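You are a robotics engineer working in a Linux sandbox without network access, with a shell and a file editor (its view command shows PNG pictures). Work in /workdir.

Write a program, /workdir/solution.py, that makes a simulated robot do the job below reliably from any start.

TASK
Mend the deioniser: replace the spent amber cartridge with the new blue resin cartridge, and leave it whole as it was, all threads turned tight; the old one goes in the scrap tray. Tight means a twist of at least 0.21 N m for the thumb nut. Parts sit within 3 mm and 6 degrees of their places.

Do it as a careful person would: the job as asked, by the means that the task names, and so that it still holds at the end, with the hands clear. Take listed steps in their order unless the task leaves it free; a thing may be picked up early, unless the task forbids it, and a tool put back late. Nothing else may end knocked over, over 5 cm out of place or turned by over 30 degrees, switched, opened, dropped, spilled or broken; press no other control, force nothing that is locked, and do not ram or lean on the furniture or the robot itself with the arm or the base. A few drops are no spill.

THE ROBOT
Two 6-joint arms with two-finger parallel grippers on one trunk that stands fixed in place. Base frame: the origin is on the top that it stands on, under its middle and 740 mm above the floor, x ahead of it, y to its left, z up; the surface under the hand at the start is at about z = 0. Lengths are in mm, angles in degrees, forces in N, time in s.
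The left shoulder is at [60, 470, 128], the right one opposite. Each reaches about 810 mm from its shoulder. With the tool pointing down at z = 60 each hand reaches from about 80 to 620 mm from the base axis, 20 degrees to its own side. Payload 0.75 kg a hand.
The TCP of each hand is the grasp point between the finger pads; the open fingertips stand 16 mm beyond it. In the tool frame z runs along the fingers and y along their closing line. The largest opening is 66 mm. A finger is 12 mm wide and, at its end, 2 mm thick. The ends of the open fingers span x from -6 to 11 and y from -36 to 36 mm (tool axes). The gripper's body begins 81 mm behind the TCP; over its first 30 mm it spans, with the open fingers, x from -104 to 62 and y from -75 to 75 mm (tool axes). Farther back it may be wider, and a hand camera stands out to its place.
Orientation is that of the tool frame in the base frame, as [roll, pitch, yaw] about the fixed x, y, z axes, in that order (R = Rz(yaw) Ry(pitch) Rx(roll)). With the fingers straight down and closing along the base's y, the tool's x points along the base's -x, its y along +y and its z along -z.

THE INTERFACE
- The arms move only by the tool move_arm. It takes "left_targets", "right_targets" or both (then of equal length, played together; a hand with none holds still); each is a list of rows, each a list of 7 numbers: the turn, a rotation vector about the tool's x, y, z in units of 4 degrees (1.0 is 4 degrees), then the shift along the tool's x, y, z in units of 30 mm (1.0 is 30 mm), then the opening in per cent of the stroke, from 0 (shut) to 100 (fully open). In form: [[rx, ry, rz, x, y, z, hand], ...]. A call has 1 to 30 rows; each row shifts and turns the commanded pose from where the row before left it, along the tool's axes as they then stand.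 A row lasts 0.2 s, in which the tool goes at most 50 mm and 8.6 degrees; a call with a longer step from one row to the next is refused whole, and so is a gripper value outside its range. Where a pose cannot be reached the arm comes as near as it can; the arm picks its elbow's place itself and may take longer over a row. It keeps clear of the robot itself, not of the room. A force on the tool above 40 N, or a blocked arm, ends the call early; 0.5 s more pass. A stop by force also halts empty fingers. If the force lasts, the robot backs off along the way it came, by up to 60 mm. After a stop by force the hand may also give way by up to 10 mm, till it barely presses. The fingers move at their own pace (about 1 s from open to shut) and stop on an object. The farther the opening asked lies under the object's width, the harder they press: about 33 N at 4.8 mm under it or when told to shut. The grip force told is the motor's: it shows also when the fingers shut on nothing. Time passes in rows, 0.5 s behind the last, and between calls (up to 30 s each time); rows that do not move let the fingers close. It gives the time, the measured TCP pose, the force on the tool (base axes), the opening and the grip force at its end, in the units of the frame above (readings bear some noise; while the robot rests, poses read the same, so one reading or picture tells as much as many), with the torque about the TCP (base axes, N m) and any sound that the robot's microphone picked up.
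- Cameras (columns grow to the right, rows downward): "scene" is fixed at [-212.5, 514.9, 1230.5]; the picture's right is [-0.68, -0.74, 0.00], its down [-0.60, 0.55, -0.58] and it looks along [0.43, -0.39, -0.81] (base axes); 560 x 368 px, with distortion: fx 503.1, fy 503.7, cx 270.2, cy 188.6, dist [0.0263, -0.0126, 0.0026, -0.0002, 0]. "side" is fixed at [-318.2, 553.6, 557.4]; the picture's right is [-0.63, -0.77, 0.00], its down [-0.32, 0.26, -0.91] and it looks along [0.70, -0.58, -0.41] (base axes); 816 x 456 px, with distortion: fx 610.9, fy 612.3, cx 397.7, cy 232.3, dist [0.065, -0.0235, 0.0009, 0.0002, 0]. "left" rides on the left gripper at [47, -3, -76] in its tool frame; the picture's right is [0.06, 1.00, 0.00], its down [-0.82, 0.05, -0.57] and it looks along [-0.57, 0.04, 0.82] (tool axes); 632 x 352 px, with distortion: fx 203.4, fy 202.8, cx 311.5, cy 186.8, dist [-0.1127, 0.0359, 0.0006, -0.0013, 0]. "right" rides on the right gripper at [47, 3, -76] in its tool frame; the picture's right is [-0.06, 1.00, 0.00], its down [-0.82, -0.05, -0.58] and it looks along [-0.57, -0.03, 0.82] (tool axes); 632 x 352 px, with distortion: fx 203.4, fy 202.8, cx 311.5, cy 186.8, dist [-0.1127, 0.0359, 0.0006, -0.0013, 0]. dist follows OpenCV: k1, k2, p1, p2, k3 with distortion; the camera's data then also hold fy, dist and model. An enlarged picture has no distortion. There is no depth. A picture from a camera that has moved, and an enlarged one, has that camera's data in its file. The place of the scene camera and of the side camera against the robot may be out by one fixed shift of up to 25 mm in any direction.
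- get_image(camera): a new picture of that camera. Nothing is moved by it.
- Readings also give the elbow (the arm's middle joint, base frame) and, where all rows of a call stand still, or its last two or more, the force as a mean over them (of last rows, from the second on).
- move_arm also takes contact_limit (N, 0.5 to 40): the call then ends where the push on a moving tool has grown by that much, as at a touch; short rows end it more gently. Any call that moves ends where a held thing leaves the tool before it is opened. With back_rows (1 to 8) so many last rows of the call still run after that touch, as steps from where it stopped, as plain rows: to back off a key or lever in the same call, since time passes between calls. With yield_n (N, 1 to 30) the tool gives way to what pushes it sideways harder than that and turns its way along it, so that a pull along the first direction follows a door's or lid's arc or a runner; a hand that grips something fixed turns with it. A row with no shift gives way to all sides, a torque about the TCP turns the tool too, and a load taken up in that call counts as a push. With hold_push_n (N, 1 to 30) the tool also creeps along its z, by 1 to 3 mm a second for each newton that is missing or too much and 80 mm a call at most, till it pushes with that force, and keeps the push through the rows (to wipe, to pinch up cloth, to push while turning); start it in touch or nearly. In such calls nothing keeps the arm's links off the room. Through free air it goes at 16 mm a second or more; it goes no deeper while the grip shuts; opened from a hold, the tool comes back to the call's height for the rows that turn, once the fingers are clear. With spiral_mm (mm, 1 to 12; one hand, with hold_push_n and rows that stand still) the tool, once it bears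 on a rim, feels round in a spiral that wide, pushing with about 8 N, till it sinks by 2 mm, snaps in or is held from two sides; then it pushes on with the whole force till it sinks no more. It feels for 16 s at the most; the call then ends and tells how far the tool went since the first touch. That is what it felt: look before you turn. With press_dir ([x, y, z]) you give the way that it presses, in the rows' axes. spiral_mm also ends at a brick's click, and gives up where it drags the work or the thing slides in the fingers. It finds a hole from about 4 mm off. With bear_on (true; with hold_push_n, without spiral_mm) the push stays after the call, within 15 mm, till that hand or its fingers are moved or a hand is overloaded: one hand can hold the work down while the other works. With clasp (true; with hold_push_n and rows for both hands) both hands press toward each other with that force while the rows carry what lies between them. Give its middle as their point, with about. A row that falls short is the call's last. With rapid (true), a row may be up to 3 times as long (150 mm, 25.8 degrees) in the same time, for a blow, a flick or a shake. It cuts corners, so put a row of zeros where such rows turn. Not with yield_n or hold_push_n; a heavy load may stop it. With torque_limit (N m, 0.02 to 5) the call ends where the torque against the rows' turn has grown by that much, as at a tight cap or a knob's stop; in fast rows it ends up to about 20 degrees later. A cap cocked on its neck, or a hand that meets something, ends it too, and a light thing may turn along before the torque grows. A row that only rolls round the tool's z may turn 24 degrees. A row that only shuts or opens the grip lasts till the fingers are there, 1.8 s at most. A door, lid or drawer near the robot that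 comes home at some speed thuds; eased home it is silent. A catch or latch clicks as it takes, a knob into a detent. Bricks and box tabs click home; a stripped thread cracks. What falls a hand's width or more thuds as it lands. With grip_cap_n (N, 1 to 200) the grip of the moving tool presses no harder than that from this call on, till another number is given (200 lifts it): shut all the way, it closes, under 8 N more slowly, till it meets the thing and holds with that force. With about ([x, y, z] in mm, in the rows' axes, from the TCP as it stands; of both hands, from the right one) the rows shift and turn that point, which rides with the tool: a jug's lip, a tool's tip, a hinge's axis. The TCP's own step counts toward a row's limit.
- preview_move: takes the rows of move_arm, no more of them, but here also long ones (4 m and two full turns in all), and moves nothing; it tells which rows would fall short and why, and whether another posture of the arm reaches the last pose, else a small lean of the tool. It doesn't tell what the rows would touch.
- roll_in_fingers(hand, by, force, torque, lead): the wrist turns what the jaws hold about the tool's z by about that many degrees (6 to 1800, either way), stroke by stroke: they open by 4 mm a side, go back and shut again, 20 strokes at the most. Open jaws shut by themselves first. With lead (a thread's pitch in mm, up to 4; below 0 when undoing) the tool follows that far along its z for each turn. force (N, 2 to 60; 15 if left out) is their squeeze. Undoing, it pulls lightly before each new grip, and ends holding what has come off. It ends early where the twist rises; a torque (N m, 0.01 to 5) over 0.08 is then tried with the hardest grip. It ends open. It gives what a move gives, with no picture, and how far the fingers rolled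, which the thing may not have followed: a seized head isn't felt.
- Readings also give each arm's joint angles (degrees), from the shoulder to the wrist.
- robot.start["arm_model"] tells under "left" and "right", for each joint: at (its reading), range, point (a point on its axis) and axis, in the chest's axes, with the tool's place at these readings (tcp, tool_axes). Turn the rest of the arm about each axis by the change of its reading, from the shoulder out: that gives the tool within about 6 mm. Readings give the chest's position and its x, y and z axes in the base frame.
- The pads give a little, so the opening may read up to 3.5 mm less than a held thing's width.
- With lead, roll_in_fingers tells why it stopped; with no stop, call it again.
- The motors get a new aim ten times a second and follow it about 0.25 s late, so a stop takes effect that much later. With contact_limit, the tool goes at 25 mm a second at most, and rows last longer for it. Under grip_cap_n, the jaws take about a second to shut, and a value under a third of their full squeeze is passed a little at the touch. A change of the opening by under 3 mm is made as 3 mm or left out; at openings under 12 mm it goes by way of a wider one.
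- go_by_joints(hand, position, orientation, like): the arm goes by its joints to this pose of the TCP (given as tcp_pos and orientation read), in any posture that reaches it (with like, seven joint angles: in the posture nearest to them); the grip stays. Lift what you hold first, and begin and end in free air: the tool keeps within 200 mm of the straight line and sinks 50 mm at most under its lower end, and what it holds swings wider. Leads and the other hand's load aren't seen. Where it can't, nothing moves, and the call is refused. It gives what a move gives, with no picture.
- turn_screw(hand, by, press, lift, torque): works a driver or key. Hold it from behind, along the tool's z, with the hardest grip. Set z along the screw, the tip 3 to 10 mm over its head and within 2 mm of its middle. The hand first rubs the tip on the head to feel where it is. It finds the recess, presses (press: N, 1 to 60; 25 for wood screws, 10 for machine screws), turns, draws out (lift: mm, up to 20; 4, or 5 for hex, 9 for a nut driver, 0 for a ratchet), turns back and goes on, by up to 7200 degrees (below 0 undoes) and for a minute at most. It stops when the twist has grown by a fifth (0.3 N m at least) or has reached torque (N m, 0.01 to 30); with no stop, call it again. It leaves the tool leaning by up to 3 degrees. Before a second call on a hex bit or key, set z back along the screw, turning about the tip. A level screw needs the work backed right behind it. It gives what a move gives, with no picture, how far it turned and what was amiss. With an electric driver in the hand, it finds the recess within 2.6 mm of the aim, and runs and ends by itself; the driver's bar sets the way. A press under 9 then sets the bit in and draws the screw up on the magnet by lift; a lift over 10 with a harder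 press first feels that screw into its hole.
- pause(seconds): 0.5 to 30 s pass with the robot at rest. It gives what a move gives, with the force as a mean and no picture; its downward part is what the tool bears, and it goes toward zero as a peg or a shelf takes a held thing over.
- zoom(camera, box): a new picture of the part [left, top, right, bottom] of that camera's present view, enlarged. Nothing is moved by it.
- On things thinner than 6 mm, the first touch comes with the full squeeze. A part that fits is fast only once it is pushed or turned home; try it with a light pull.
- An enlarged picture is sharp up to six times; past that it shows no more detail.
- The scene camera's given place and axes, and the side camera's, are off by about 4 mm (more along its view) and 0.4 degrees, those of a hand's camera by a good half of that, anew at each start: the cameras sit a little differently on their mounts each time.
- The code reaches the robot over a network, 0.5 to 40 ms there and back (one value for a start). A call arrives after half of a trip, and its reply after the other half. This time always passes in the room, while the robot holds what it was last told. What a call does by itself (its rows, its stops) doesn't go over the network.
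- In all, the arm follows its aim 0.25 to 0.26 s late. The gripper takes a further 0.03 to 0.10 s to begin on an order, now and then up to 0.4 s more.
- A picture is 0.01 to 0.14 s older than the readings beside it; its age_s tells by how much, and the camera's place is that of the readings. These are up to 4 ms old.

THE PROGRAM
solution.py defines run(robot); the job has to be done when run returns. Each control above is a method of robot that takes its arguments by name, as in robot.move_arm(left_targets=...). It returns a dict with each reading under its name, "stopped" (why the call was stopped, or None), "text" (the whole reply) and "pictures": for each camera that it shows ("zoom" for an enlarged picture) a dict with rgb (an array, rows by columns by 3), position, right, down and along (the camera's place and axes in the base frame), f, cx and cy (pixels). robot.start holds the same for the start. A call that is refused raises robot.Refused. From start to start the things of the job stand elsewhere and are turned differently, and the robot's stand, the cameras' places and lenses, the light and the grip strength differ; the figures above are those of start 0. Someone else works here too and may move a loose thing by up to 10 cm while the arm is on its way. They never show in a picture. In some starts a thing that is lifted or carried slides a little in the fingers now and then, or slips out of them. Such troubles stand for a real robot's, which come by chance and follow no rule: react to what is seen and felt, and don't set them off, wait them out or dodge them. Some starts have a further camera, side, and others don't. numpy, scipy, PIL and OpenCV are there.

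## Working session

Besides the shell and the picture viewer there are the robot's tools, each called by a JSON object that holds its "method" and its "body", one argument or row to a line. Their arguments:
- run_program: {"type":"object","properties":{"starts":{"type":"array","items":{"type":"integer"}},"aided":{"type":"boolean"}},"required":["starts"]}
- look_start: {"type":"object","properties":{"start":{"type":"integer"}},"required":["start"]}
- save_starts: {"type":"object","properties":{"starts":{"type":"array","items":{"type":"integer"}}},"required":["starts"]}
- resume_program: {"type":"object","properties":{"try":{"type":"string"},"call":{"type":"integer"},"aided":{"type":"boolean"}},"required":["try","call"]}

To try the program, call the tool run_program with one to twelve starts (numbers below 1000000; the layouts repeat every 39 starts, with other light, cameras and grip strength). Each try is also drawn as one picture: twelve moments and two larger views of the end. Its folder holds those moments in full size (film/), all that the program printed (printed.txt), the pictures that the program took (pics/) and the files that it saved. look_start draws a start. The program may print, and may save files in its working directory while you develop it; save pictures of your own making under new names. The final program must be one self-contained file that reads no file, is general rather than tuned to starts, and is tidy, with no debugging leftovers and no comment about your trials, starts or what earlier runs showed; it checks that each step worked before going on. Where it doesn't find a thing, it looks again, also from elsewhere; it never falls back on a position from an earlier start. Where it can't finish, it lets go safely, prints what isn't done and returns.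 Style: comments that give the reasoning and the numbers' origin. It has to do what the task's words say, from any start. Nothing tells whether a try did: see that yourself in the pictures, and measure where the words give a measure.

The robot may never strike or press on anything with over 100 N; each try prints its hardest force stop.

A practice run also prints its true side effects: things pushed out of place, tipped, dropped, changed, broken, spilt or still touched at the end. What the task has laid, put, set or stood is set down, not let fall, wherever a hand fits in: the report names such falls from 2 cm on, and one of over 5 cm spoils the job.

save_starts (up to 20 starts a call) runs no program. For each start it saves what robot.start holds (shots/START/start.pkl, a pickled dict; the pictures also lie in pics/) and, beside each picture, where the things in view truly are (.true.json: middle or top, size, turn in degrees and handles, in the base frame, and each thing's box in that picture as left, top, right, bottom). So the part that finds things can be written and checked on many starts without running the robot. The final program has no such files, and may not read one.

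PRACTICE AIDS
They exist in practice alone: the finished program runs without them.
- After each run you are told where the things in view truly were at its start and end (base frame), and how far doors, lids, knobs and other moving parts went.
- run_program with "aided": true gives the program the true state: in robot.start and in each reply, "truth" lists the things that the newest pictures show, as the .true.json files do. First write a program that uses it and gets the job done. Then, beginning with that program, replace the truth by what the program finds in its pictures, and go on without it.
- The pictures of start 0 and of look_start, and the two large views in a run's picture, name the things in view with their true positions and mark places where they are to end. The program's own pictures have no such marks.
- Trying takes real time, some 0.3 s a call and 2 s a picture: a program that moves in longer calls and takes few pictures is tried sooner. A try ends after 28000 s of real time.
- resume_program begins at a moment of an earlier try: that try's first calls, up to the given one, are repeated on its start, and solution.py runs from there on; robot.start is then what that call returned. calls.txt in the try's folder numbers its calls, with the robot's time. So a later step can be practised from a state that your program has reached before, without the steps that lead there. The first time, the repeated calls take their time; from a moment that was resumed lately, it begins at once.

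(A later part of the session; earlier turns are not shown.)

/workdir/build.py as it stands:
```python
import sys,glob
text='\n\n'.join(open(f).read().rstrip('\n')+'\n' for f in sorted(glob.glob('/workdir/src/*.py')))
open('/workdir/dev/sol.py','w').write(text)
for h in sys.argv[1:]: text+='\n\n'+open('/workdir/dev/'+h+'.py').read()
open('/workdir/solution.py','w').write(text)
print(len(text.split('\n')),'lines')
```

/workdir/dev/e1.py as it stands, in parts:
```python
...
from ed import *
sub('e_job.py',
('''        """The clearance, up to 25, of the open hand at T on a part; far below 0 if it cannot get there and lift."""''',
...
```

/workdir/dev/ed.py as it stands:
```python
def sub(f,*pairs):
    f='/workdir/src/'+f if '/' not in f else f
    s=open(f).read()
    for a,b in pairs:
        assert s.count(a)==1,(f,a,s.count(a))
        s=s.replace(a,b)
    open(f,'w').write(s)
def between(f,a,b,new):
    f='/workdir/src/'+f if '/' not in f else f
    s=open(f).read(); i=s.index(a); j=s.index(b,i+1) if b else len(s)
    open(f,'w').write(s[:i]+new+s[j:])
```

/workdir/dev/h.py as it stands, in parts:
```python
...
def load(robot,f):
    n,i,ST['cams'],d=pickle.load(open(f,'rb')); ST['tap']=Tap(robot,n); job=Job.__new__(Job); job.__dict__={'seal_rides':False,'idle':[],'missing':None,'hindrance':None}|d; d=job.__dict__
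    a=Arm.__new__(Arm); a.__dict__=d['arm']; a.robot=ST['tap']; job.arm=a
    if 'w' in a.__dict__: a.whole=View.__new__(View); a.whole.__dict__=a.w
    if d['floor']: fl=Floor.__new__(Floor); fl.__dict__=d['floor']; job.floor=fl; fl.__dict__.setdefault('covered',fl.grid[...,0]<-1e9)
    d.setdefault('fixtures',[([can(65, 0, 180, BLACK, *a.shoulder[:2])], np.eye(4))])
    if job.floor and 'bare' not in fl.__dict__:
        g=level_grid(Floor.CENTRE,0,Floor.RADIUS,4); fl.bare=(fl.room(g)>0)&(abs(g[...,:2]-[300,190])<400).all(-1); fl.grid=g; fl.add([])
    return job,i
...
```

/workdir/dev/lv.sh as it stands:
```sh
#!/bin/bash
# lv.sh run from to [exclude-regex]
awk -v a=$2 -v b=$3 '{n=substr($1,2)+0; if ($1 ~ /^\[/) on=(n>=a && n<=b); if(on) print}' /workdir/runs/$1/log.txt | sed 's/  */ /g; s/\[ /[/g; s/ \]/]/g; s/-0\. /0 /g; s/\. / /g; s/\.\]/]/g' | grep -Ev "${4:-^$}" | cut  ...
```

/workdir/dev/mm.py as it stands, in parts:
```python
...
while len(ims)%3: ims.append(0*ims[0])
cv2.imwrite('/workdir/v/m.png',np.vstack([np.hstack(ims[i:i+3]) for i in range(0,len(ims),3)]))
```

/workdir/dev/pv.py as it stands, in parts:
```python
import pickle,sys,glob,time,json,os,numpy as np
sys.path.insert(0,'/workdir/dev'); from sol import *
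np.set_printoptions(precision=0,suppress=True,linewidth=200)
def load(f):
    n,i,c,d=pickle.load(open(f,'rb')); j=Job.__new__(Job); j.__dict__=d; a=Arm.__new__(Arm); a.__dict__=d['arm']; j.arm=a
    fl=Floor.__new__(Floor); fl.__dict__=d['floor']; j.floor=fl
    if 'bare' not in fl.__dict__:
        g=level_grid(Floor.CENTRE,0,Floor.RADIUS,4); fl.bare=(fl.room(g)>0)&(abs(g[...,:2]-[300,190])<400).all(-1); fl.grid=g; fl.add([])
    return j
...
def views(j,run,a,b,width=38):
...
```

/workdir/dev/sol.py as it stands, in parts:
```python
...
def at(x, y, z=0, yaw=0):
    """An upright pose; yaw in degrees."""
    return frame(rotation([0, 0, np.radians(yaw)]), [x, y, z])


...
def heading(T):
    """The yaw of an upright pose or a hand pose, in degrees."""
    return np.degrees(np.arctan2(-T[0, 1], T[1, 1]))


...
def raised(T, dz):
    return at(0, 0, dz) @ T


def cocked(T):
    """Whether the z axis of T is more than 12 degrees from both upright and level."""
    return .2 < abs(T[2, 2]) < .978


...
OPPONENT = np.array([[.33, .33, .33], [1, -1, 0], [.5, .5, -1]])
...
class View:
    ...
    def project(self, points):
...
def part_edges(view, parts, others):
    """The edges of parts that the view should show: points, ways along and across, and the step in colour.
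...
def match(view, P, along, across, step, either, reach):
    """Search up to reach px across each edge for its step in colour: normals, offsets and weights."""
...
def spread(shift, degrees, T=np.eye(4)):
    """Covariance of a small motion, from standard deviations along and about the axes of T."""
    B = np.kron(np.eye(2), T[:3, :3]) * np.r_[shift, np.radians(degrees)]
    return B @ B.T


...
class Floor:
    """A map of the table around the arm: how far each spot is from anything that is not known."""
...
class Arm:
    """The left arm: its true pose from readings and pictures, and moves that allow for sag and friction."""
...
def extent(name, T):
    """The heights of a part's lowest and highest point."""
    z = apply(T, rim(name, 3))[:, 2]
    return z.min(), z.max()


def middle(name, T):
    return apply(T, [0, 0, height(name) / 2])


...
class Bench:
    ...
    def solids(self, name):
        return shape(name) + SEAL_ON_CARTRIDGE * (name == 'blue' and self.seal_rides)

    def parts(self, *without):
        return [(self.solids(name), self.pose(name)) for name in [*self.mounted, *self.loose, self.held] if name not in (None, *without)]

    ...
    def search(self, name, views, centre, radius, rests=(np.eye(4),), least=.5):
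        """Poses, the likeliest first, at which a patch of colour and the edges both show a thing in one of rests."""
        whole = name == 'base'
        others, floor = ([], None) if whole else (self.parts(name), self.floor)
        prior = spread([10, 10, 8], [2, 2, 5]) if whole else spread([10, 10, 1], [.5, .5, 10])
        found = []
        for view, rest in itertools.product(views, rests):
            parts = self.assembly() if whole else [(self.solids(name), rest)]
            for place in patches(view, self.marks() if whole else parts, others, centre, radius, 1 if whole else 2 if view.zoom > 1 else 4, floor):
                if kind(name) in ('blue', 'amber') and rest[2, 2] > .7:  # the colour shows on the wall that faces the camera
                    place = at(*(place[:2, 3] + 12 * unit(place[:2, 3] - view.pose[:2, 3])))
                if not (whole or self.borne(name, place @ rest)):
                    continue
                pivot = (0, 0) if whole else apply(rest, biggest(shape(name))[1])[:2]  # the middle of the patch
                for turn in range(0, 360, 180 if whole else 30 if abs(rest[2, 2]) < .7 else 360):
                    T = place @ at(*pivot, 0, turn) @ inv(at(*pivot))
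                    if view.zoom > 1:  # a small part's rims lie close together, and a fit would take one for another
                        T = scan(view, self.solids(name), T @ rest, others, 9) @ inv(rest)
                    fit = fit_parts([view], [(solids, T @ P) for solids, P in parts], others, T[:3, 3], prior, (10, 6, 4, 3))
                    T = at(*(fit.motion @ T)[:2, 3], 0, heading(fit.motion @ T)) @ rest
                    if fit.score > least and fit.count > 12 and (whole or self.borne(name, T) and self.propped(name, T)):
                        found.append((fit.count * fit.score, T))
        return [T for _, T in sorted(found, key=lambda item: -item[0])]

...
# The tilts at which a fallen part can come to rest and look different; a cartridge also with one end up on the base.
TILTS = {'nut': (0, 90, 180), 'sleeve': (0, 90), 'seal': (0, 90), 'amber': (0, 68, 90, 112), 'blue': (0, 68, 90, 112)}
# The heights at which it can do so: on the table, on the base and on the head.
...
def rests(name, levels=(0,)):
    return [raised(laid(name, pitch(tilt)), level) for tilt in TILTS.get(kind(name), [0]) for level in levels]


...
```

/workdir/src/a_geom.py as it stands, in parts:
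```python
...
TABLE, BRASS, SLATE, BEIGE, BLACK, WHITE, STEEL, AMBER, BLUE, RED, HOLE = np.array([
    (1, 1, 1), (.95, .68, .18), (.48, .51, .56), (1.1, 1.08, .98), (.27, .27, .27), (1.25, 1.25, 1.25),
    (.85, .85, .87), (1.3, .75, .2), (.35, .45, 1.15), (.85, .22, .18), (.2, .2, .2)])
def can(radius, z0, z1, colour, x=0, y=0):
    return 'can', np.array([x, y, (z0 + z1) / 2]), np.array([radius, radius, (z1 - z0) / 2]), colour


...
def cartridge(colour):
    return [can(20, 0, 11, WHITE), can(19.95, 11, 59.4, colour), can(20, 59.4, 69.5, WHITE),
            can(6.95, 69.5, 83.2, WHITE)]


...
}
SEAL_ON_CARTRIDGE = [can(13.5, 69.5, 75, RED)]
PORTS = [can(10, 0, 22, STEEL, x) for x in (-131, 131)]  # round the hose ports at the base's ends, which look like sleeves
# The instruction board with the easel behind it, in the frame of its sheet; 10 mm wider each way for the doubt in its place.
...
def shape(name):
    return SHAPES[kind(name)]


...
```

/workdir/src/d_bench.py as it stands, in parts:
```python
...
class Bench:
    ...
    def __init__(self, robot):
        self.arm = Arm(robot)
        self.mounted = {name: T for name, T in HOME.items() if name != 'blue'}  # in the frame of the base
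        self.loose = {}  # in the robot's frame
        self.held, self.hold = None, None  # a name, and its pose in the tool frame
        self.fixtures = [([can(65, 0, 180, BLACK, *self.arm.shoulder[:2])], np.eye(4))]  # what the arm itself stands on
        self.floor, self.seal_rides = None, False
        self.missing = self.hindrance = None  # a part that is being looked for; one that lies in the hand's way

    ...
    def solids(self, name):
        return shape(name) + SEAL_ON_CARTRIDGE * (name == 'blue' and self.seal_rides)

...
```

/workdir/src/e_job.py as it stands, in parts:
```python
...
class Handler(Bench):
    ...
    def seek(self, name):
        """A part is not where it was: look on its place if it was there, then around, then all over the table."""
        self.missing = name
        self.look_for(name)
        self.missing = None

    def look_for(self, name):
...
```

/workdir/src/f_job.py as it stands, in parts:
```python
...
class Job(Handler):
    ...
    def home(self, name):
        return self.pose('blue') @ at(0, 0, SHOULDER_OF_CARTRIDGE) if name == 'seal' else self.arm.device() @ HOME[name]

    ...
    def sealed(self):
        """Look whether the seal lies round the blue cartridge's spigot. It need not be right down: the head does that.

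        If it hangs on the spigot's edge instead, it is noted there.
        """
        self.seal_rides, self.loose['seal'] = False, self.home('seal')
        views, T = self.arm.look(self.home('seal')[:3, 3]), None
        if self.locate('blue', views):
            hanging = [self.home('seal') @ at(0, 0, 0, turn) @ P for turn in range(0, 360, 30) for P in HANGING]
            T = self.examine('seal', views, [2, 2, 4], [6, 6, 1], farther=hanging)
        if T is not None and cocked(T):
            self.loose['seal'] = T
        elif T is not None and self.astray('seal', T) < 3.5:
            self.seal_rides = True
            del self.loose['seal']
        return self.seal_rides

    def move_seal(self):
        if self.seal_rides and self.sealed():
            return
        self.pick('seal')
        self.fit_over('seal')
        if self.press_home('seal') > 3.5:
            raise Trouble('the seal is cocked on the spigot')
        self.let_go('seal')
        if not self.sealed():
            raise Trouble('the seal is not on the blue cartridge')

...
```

```bash
cd /workdir && python - <<'E'
import sys; sys.path.insert(0,'dev')
from ed import *
sub('d_bench.py',('''        prior = spread([10, 10, 8], [2, 2, 5]) if whole else spread([10, 10, 1], [.5, .5, 10])
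        found = []
        for view, rest in itertools.product(views, rests):
''','''        found = []
        for view, rest in itertools.product(views, rests):
            rise, tilt = (8, 2) if whole else (4, 8) if cocked(rest) else (1, .5)
            prior = spread([10, 10, rise], [tilt, tilt, 5 if whole else 10])
'''),
('''                    T = at(*(fit.motion @ T)[:2, 3], 0, heading(fit.motion @ T)) @ rest
''','''                    T = fit.motion @ T
                    T = (T if cocked(rest) else at(*T[:2, 3], 0, heading(T))) @ rest
'''))
sub('e_job.py',("'amber': (0, 68, 90, 112), 'blue': (0, 68, 90, 112)","'amber': (0, 65, 90, 115), 'blue': (0, 65, 90, 115)"))
E
python build.py h; cat > dev/t21.py <<'E'
import sys; sys.path.insert(0,'/workdir/dev')
from pv import *
import sol
j=load('/workdir/runs/092_start118/step101.pkl'); j.held=None; j.loose['blue']=at(280,141); j.arm.width=66
V=views(j,'092_start118',424,462,58); ims=[]
_fp=sol.fit_parts; F=[]
def fp(*a):
    f=_fp(*a); F.append((f,a)); return f
sol.fit_parts=fp
for n,v in V.items():
    if v.zoom==1: continue
    F.clear(); t=time.time(); r=j.search('blue',[v],(213,125),60,rests('blue',[0]),.6)
    if not F: print(n,'no patches'); continue
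    f,a=max(F,key=lambda x:x[0].score*x[0].count); B=f.motion@a[1][0][1]
    print(n,'%.1fs'%(time.time()-t),len(F),'best %.2f/%d'%(f.score,f.count),middle('blue',B),round(np.degrees(np.arccos(B[2,2]))),'found',[(middle('blue',T),round(np.degrees(np.arccos(T[2,2]))),round(extent('blue',T)[0])) for T in r[:3]])
    im=np.clip(v.image@inv(OPPONENT).T*v.grey,0,255).astype(np.uint8)[...,::-1].copy()
    P,*rest=part_edges(v,[(j.solids('blue'),B)],j.parts('blue')); nn,o,w=match(v,P,*rest,round(2*v.zoom))
    for p,k,x in zip(v.project(P),w,o): cv2.circle(im,tuple(np.round(p).astype(int).tolist()),2,(0,255,0) if k>0 and abs(x)<1.1*v.zoom else (0,0,255),-1)
    im=cv2.resize(im,(500,280)); cv2.putText(im,str(n),(5,20),0,.7,(0,0,255),2); ims.append(im)
while len(ims)%3: ims.append(0*ims[0])
cv2.imwrite('/workdir/v/m.png',np.vstack([np.hstack(ims[i:i+3]) for i in range(0,len(ims),3)]))
E
python dev/t21.py
```

```text
2031 lines
425 6.1s 49 best 0.99/153 [214. 122.  30.] 121 found [(array([214., 122.,  30.]), 121, -2), (array([213., 122.,  29.]), 121, -2), (array([224., 125.,  35.]), 58, -4)]
428 9.2s 73 best 0.97/166 [213. 126.  31.] 122 found [(array([213., 126.,  31.]), 122, -1), (array([213., 126.,  31.]), 121, -1), (array([223., 130.,  35.]), 59, -3)]
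433 4.0s 37 best 0.95/139 [208. 124.  28.] 121 found [(array([208., 124.,  28.]), 121, -3), (array([219., 127.,  35.]), 59, -4)]
436 2.4s 37 best 0.87/46 [214. 124.  29.] 119 found [(array([214., 124.,  29.]), 119, -2), (array([224., 128.,  35.]), 62, -2), (array([224., 125.,  36.]), 67, 1)]
439 12.1s 73 best 0.94/215 [214. 123.  31.] 122 found [(array([214., 123.,  31.]), 122, -1), (array([214., 123.,  31.]), 122, -1), (array([224., 125.,  36.]), 59, -3)]
442 4.2s 49 best 0.99/86 [214. 122.  29.] 121 found [(array([214., 122.,  29.]), 121, -2), (array([214., 122.,  29.]), 122, -3), (array([225., 124.,  34.]), 58, -5)]
446 3.7s 49 best 0.96/91 [214. 124.  30.] 121 found [(array([214., 124.,  30.]), 121, -1), (array([214., 125.,  30.]), 121, -1), (array([223., 128.,  35.]), 61, -2)]
449 4.8s 49 best 0.95/119 [213. 125.  29.] 121 found [(array([213., 125.,  29.]), 121, -3), (array([213., 124.,  29.]), 121, -3), (array([223., 128.,  35.]), 59, -4)]
454 no patches
457 7.1s 73 best 0.98/125 [213. 123.  29.] 122 found [(array([213., 123.,  29.]), 122, -3), (array([213., 123.,  29.]), 121, -3), (array([224., 127.,  35.]), 58, -4)]
461 6.4s 74 best 0.96/114 [214. 124.  31.] 117 found [(array([214., 124.,  31.]), 117, 0), (array([212., 124.,  32.]), 115, 3), (array([213., 124.,  32.]), 116, 2)]
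```

View /workdir/v/m.png

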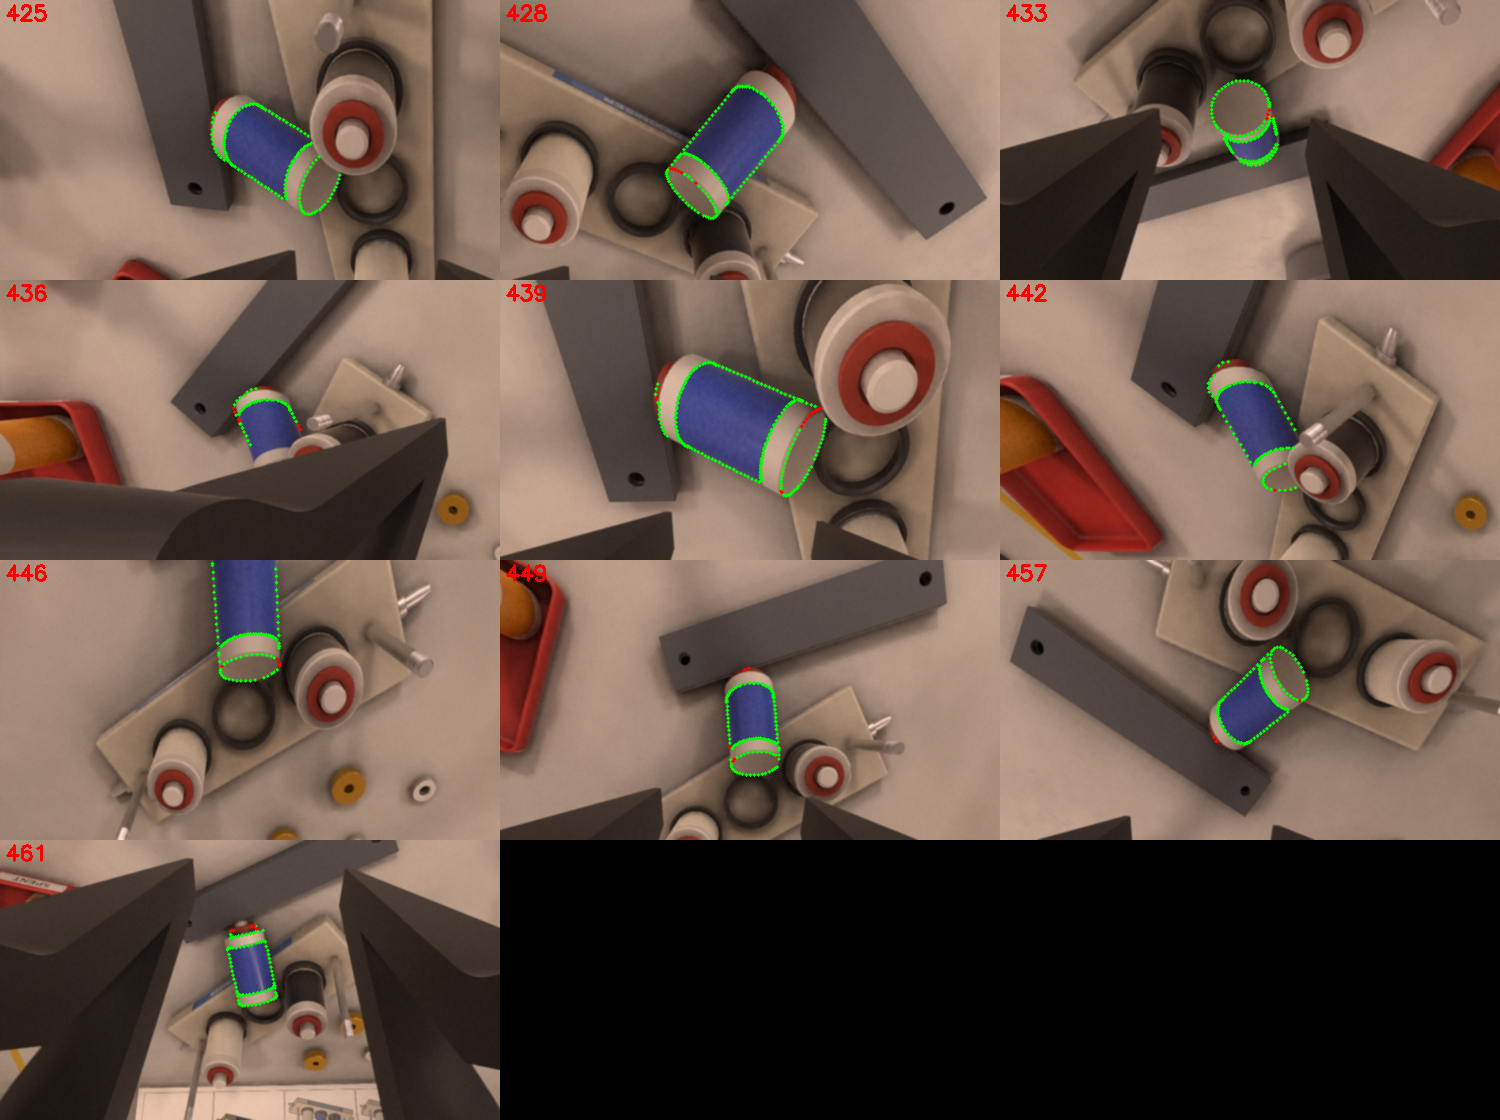

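```bash
cd /workdir && python - <<'E'
import sys; sys.path.insert(0,'dev')
from ed import *
sub('d_bench.py',('''                    T = (T if cocked(rest) else at(*T[:2, 3], 0, heading(T))) @ rest
''','''                    T = (T if cocked(rest) else at(*T[:2, 3], 0, heading(T))) @ rest
                    T = raised(T, extent(name, rest)[0] - extent(name, T)[0])
'''))
E
python build.py h; cat dev/cfg.json
```

```text
2032 lines
{"draw":0,"resume":"083_start118/step08.pkl","last":10,"fumble":[["blue",-4,3,2],["blue",6,0,3],["blue",-12,0,10]]}
```

{"method": "resume_program", "body": {
  "try": "083_start118",
  "call": 341,
  "aided": true
}}

```text
start 118: the program ran to its end; ended at 1246 s after 333 calls; force stops 0; side effects: none; picture: runs/093_start118/film.png
truly, at the start (base frame, mm): deioniser base middle [280.0, 141.0, 67.0], turned -47.0 degrees; carbon cartridge middle [240.0, 183.0, 64.0], turned -47.0 degrees; blue resin cartridge middle [217.0, 317.0, 42.0], turned 41.0 degrees; fine filter cartridge middle [320.0, 99.0, 64.0], turned -47.0 degrees; deioniser head middle [280.0, 141.0, 105.0], turned -47.0 degrees; pressure sleeve middle [212.0, 214.0, 118.0], turned -47.0 degrees; pressure sleeve middle [349.0, 69.0, 118.0], turned -47.0 degrees; thumb nut middle [212.0, 214.0, 131.0], turned -47.0 degrees; thumb nut middle [349.0, 69.0, 131.0], turned -47.0 degrees; spent amber cartridge middle [280.0, 141.0, 64.0], turned -47.0 degrees; spent tray top [215.0, -99.0, 4.0], turned -101.0 degrees; sonde body middle [340.0, -480.0, 38.0], turned -90.0 degrees; battery middle [248.0, -355.0, 30.0], turned -90.0 degrees; sealing ring middle [215.0, -480.0, 16.0], turned -90.0 degrees; leaflet middle [550.0, 187.0, 133.0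], turned -85.0 degrees; battery middle [202.0, -355.0, 30.0], turned -90.0 degrees
truly, at the end (base frame, mm): deioniser base middle [280.0, 141.0, 67.0], turned -47.0 degrees; carbon cartridge middle [240.0, 183.0, 64.0], turned -48.0 degrees; cartridge seal middle [240.0, 183.0, 95.0], turned -48.0 degrees; blue resin cartridge middle [230.0, 327.0, 42.0], turned 153.0 degrees; cartridge seal middle [272.0, 429.0, 3.0], turned -130.0 degrees; fine filter cartridge middle [320.0, 99.0, 64.0], turned -47.0 degrees; cartridge seal middle [320.0, 99.0, 95.0], turned -47.0 degrees; deioniser head middle [130.0, 146.0, 8.0], turned -61.0 degrees; pressure sleeve middle [307.0, 325.0, 5.0], turned -29.0 degrees; pressure sleeve middle [378.0, 290.0, 5.0], turned -164.0 degrees; thumb nut middle [319.0, 253.0, 8.0], turned -166.0 degrees; thumb nut middle [391.0, 215.0, 8.0], turned -107.0 degrees; spent amber cartridge middle [180.0, -81.0, 46.0], turned -71.0 degrees; spent tray top [215.0, -99.0, 4.0], turned -101.0 degrees; sonde body middle [340.0, -480.0, 38.0], turned -90.0 degrees; battery middle [248.0, -355.0, 30.0], turned -90.0 degrees
Trying to put in the blue cartridge: dropped on purpose.
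Trying to put in the blue cartridge: the blue was not found again.
Trying to put in the blue cartridge: the blue was not found again.
Trying to put in the blue cartridge: the blue was not found again.
Trying to put in the blue cartridge: the blue was not found again.
Trying to put in the blue cartridge: the blue was not found again.
FAILED put in the blue cartridge
real 657 s cpu 358
```

```bash
cd /workdir && dev/lv.sh 093_start118 0 2000 "TRUTH deioniser \[280 141 67\] y-47 t0\| carbon" | grep -E "XX|FUMB|TRUTH|SOUGHT|catches|seated|STEP|!!|MOVED|hold" | cut -c1-150 | head -70
```

```text
[341] == STEP 8 put_on blue
[353] hold blue [1 0.2 62.2] [0.7 -0.2] True
[356] hold blue [1.2 0.1 62.7] [0.5 -0.1] True
[360] FUMBLED blue -4 3 2
[361] TRUTH deioniser [280 141 67] y-47 t0| blue resi [226 91 27] y-105 t108|
[361] XX g put_on fit_over settle_ <run_path>.Trouble: dropped on purpose
[362] XXX dropped on purpose
[380] SOUGHT blue [265.8 82.3 40.7] False
[395] hold blue [-28.5 -0.3 -3.2] [54.7 0.4] False
[397] hold blue [-28.5 -0.3 -3.2] [54.7 0.4] False
[416] SOUGHT blue [295.7 368.3 20] False
[430] hold blue [-32.7 -0.4 4.1] [57.3 -0.4] True
[432] hold blue [-33.1 0.7 3.4] [57.3 -0.4] True
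[454] hold blue [-19.4 -0.4 32] [35.7 0.5] False
[456] hold blue [-19.4 -0.4 32] [35.7 0.5] False
[499] XX g put_on pick lift approach g seek look_for <run_path>.Trouble: the blue was not found again
[500] XXX the blue was not found again
[544] XXX the blue was not found again
[586] XXX the blue was not found again
[630] XXX the blue was not found again
[674] XXX the blue was not found again
```

```bash
cd /workdir && grep -n "seal_rides\|SEAL_ON" src/*.py dev/h.py | cut -c1-170 && python - <<'E'
import sys; sys.path.insert(0,'dev')
from ed import *
sub('a_geom.py',('''SEAL_ON_CARTRIDGE = [can(13.5, 69.5, 75, RED)]
''','''# The seal on the blue cartridge. Where it may have come off, it has no colour, and no edge beside it counts.
SEAL_ON, SEAL_PERHAPS = ([can(13.5, 69.5, 75, colour)] for colour in (RED, np.full(3, np.nan)))
'''))
sub('d_bench.py',('''        self.floor, self.seal_rides = None, False
''','''        self.floor, self.rider = None, []  # the map of the table; what the blue cartridge carries
'''),
('''shape(name) + SEAL_ON_CARTRIDGE * (name == 'blue' and self.seal_rides)''','''shape(name) + self.rider * (name == 'blue')'''))
sub('e_job.py',('''        self.missing = name
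        self.look_for(name)
''','''        if name == 'blue' and self.rider:
            self.rider = SEAL_PERHAPS
        self.missing = name
        self.look_for(name)
'''))
sub('f_job.py',("self.seal_rides, self.loose['seal'] = False, self.home('seal')","self.rider, self.loose['seal'] = [], self.home('seal')"),
("self.seal_rides = True","self.rider = SEAL_ON"),("return self.seal_rides","return bool(self.rider)"),("if self.seal_rides and self.sealed()","if self.rider and self.sealed()"))
sub('dev/h.py',("    a=Arm.__new__(Arm); a.__dict__=d['arm']; a.robot","    d.setdefault('rider',SEAL_ON*d['seal_rides'])\n    a=Arm.__new__(Arm); a.__dict__=d['arm']; a.robot"))
sub('dev/pv.py',("    fl=Floor.__new__(Floor)","    d.setdefault('rider',SEAL_ON*d.get('seal_rides',False))\n    fl=Floor.__new__(Floor)"))
E
python build.py h; dev/lv.sh 093_start118 380 470 "TRUTH|settle" | cut -c1-130
```

```text
src/a_geom.py:140:SEAL_ON_CARTRIDGE = [can(13.5, 69.5, 75, RED)]
src/d_bench.py:55:        self.floor, self.seal_rides = None, False
src/d_bench.py:64:        return shape(name) + SEAL_ON_CARTRIDGE * (name == 'blue' and self.seal_rides)
src/f_job.py:110:        self.seal_rides, self.loose['seal'] = False, self.home('seal')
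src/f_job.py:118:            self.seal_rides = True
src/f_job.py:120:        return self.seal_rides
src/f_job.py:123:        if self.seal_rides and self.sealed():
dev/h.py:129:    n,i,ST['cams'],d=pickle.load(open(f,'rb')); ST['tap']=Tap(robot,n); job=Job.__new__(Job); job.__dict__={'seal_rides':False,'idle':[],'missing':None,'hind
2036 lines
[380] search blue [(array([265.8, 82.3]), 169), (array([265.9, 82.5]), 171)]
[380] SOUGHT blue [265.8 82.3 40.7] False
[381] travel [236.5 87.3 107] roll 55 r 421 err [0.3 -1.2 1.1 -0.4 -0.3 0.4]
[384] ex blue [-0.2 0.5 -0.7 0.1 0.6 0] sc 0.81/332 L0.77 
[389] plunge 45.6 of 49.1 n2 Fz 8.4 z 36.4
[391] grip 0 25 w 41.0 22.4 dev [11.3 -70.4 36.2]
[393] ex blue [0.8 -0.1 0 0 0 0.1] sc 0.03/4 L0.00 
[395] ex blue [0 0 -0.5 0 0 -0.2] sc 0.10/22 L0.01 of 8 first 0.01 total None
[395] ex blue [0.6 0 0.1 -0.6 -3.4 -0.1] sc 0.26/46 L0.17 of 24 first 0.05 total None
[395] hold blue [-28.5 -0.3 -3.2] [54.7 0.4] False
[396] travel [308 411.4 45.4] roll 103 r 254 err [-0.4 4.1 -0.5 0.8 0.3 -0.3]
[397] ex blue [0 0.4 1.3 0 0 0.1] sc 0.14/27 L0.08 of 8 first 0.01 total None
[397] ex blue [0 -1.4 -0.4 5.7 0 -0] sc 0.25/45 L0.19 of 24 first 0.05 total None
[397] hold blue [-28.5 -0.3 -3.2] [54.7 0.4] False
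[403] plunge 18.3 of 26.5 n6 Fz 7.8 z 27.7
[407] travel [301.9 379.2 77.5] roll 109 r 258 err [-2.8 0.3 -1.1 -0.3 0.6 -0.1]
[410] ex blue [-0.6 2.6 0.1 0 0 -2] sc 0.31/171 L0.25 of 9 first 0.31 total None
[411] travel [241.5 443.7 222] roll 0 r 183 err [-0.7 1.2 0.4 0.2 0.2 0]
[413] search blue [(array([295.8, 368.9]), 83), (array([294.5, 368.7]), 80)]
[414] travel [279.7 415.4 149.9] roll 0 r 226 err [1.1 0.5 -0.2 0.1 -0.4 0.3]
[416] search blue [(array([295.7, 368.3]), 82), (array([306.2, 437.7]), -99)]
[416] SOUGHT blue [295.7 368.3 20] False
[417] travel [300.2 399.5 87.3] roll -81 r 250 err [-0.1 0.2 -1.5 0.2 0.1 -0.5]
[420] ex blue [-0.9 -0.3 -0.2 0 0 -0.1] sc 0.71/275 L0.65 
[424] plunge 39.2 of 39.2 n2 Fz 0.5 z 23.7
[426] grip 0 25 w 38.2 22.1 dev [-176.6 191.7 23.7]
[428] ex blue [-0.5 0.4 0 0 0 -0.1] sc 0.68/111 L0.50 
[430] ex blue [-0.2 0 -0.1 0.3 0 -0] sc 0.70/119 L0.50 
[430] hold blue [-32.7 -0.4 4.1] [57.3 -0.4] True
[431] travel [307.3 406.9 44.1] roll 104 r 255 err [-0.6 -0.8 1 -0.1 -0.1 0.4]
[432] ex blue [-0.2 0 -0.8 1.8 0 -0.2] sc 0.43/64 L0.38 of 8 first 0.33 total None
[432] ex blue [-1.1 0.4 0.5 0.2 0 0] sc 0.68/115 L0.50 
[432] hold blue [-33.1 0.7 3.4] [57.3 -0.4] True
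[436] plunge 8.6 of 13.9 n3 Fz 12.6 z 23.0
[440] travel [307.7 385 77.5] roll 109 r 261 err [-2.1 -1.1 -1.1 -0.3 0.7 -0.2]
[443] ex blue [-1.5 1.1 0 -0.1 0 0.3] sc 0.62/333 L0.58 of 9 first 0.62 total [-1.7 1.1 -0.1]
[448] plunge 39.1 of 38.7 n3 Fz 1.0 z 25.0
[450] grip 0 25 w 38.4 22.5 dev [-174.3 200.8 24.7]
[452] ex blue [-0.3 0.1 0.2 -0.1 0.2 -0.3] sc 0.15/31 L0.14 
[454] ex blue [-0.2 -0.6 0.5 -0.5 0.2 -0.6] sc 0.17/34 L0.16 of 8 first 0.17 total None
[454] ex blue [-0.1 -4.9 1.6 -2.1 0.1 -0.4] sc 0.18/35 L0.17 of 24 first 0.17 total None
[454] hold blue [-19.4 -0.4 32] [35.7 0.5] False
[455] travel [237.2 330.6 57.1] roll 113 r 225 err [2.1 2.1 0.8 0 -0.1 -0.1]
[456] ex blue [0 0.4 0.6 0 -0.4 -0.1] sc 0.12/28 L0.09 of 8 first 0.08 total None
[456] ex blue [-0.2 0.2 0.8 -0.7 -0.2 -0.1] sc 0.18/36 L0.16 of 24 first 0.13 total None
[456] hold blue [-19.4 -0.4 32] [35.7 0.5] False
[457] plunge 6.2 of 25.2 n1 Fz 5.5 z 50.1
[461] travel [233.2 326.3 117.4] roll 113 r 224 err [-0.2 -1 0.4 -0.4 0 -0.2]
[464] ex blue [-1.5 -6.7 0 -0.1 0 -0] sc 0.38/202 L0.28 of 9 first 0.38 total None
[465] travel [201.9 377.9 222] roll -27 r 169 err [0.9 -0.3 1.3 -0.2 -0.1 -0]
[467] search blue []
[468] travel [221.8 263.6 222] roll 131 r 262 err [-1.3 -0.2 0.4 -0.1 0.2 0.1]
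[470] search blue []
```

```bash
cd /workdir && ls && cat dev/cfg.json && wc -l src/*.py && ls dev dev/bak | head -80
```

```text
build.py
dev
grid.py
ls_starts.py
mont.py
pics
runs
shots
solution.py
src
start0
v
{"draw":0,"resume":"083_start118/step08.pkl","last":10,"fumble":[["blue",-4,3,2],["blue",6,0,3],["blue",-12,0,10]]}
  176 src/a_geom.py
  224 src/b_vis.py
  114 src/b_wfind.py
  336 src/c_arm.py
  271 src/d_bench.py
  393 src/e_job.py
  358 src/f_job.py
 1872 total
dev:
__pycache__
arm0.py
ba.py
bak
cfg.json
e1.py
e2.py
e_job_v1.py
ed.py
fing.py
fm.py
h.py
h_survey.py
lv.sh
mm.py
ns.py
o1.py
o2.py
off.py
ov.py
pv.py
rob.py
sol.py
sum.py
t1.py
t10.py
t11.py
t12.py
t13.py
t14.py
t15.py
t16.py
t17.py
t18.py
t19.py
t2.py
t20.py
t21.py
t3.py
t4.py
t5.py
t6.py
t7.py
t8.py
t9.py
tq.py
tri.py
truths.pkl
vis.py
x1.py
x10.py
x2.py
x3.py
x4.py
x5.py
x6.py
x7.py
x8.py
x9.py

dev/bak:
e_job_drag.py
solution_084.py
src_040
src_043
src_046
src_057
src_065
src_074
src_083
```

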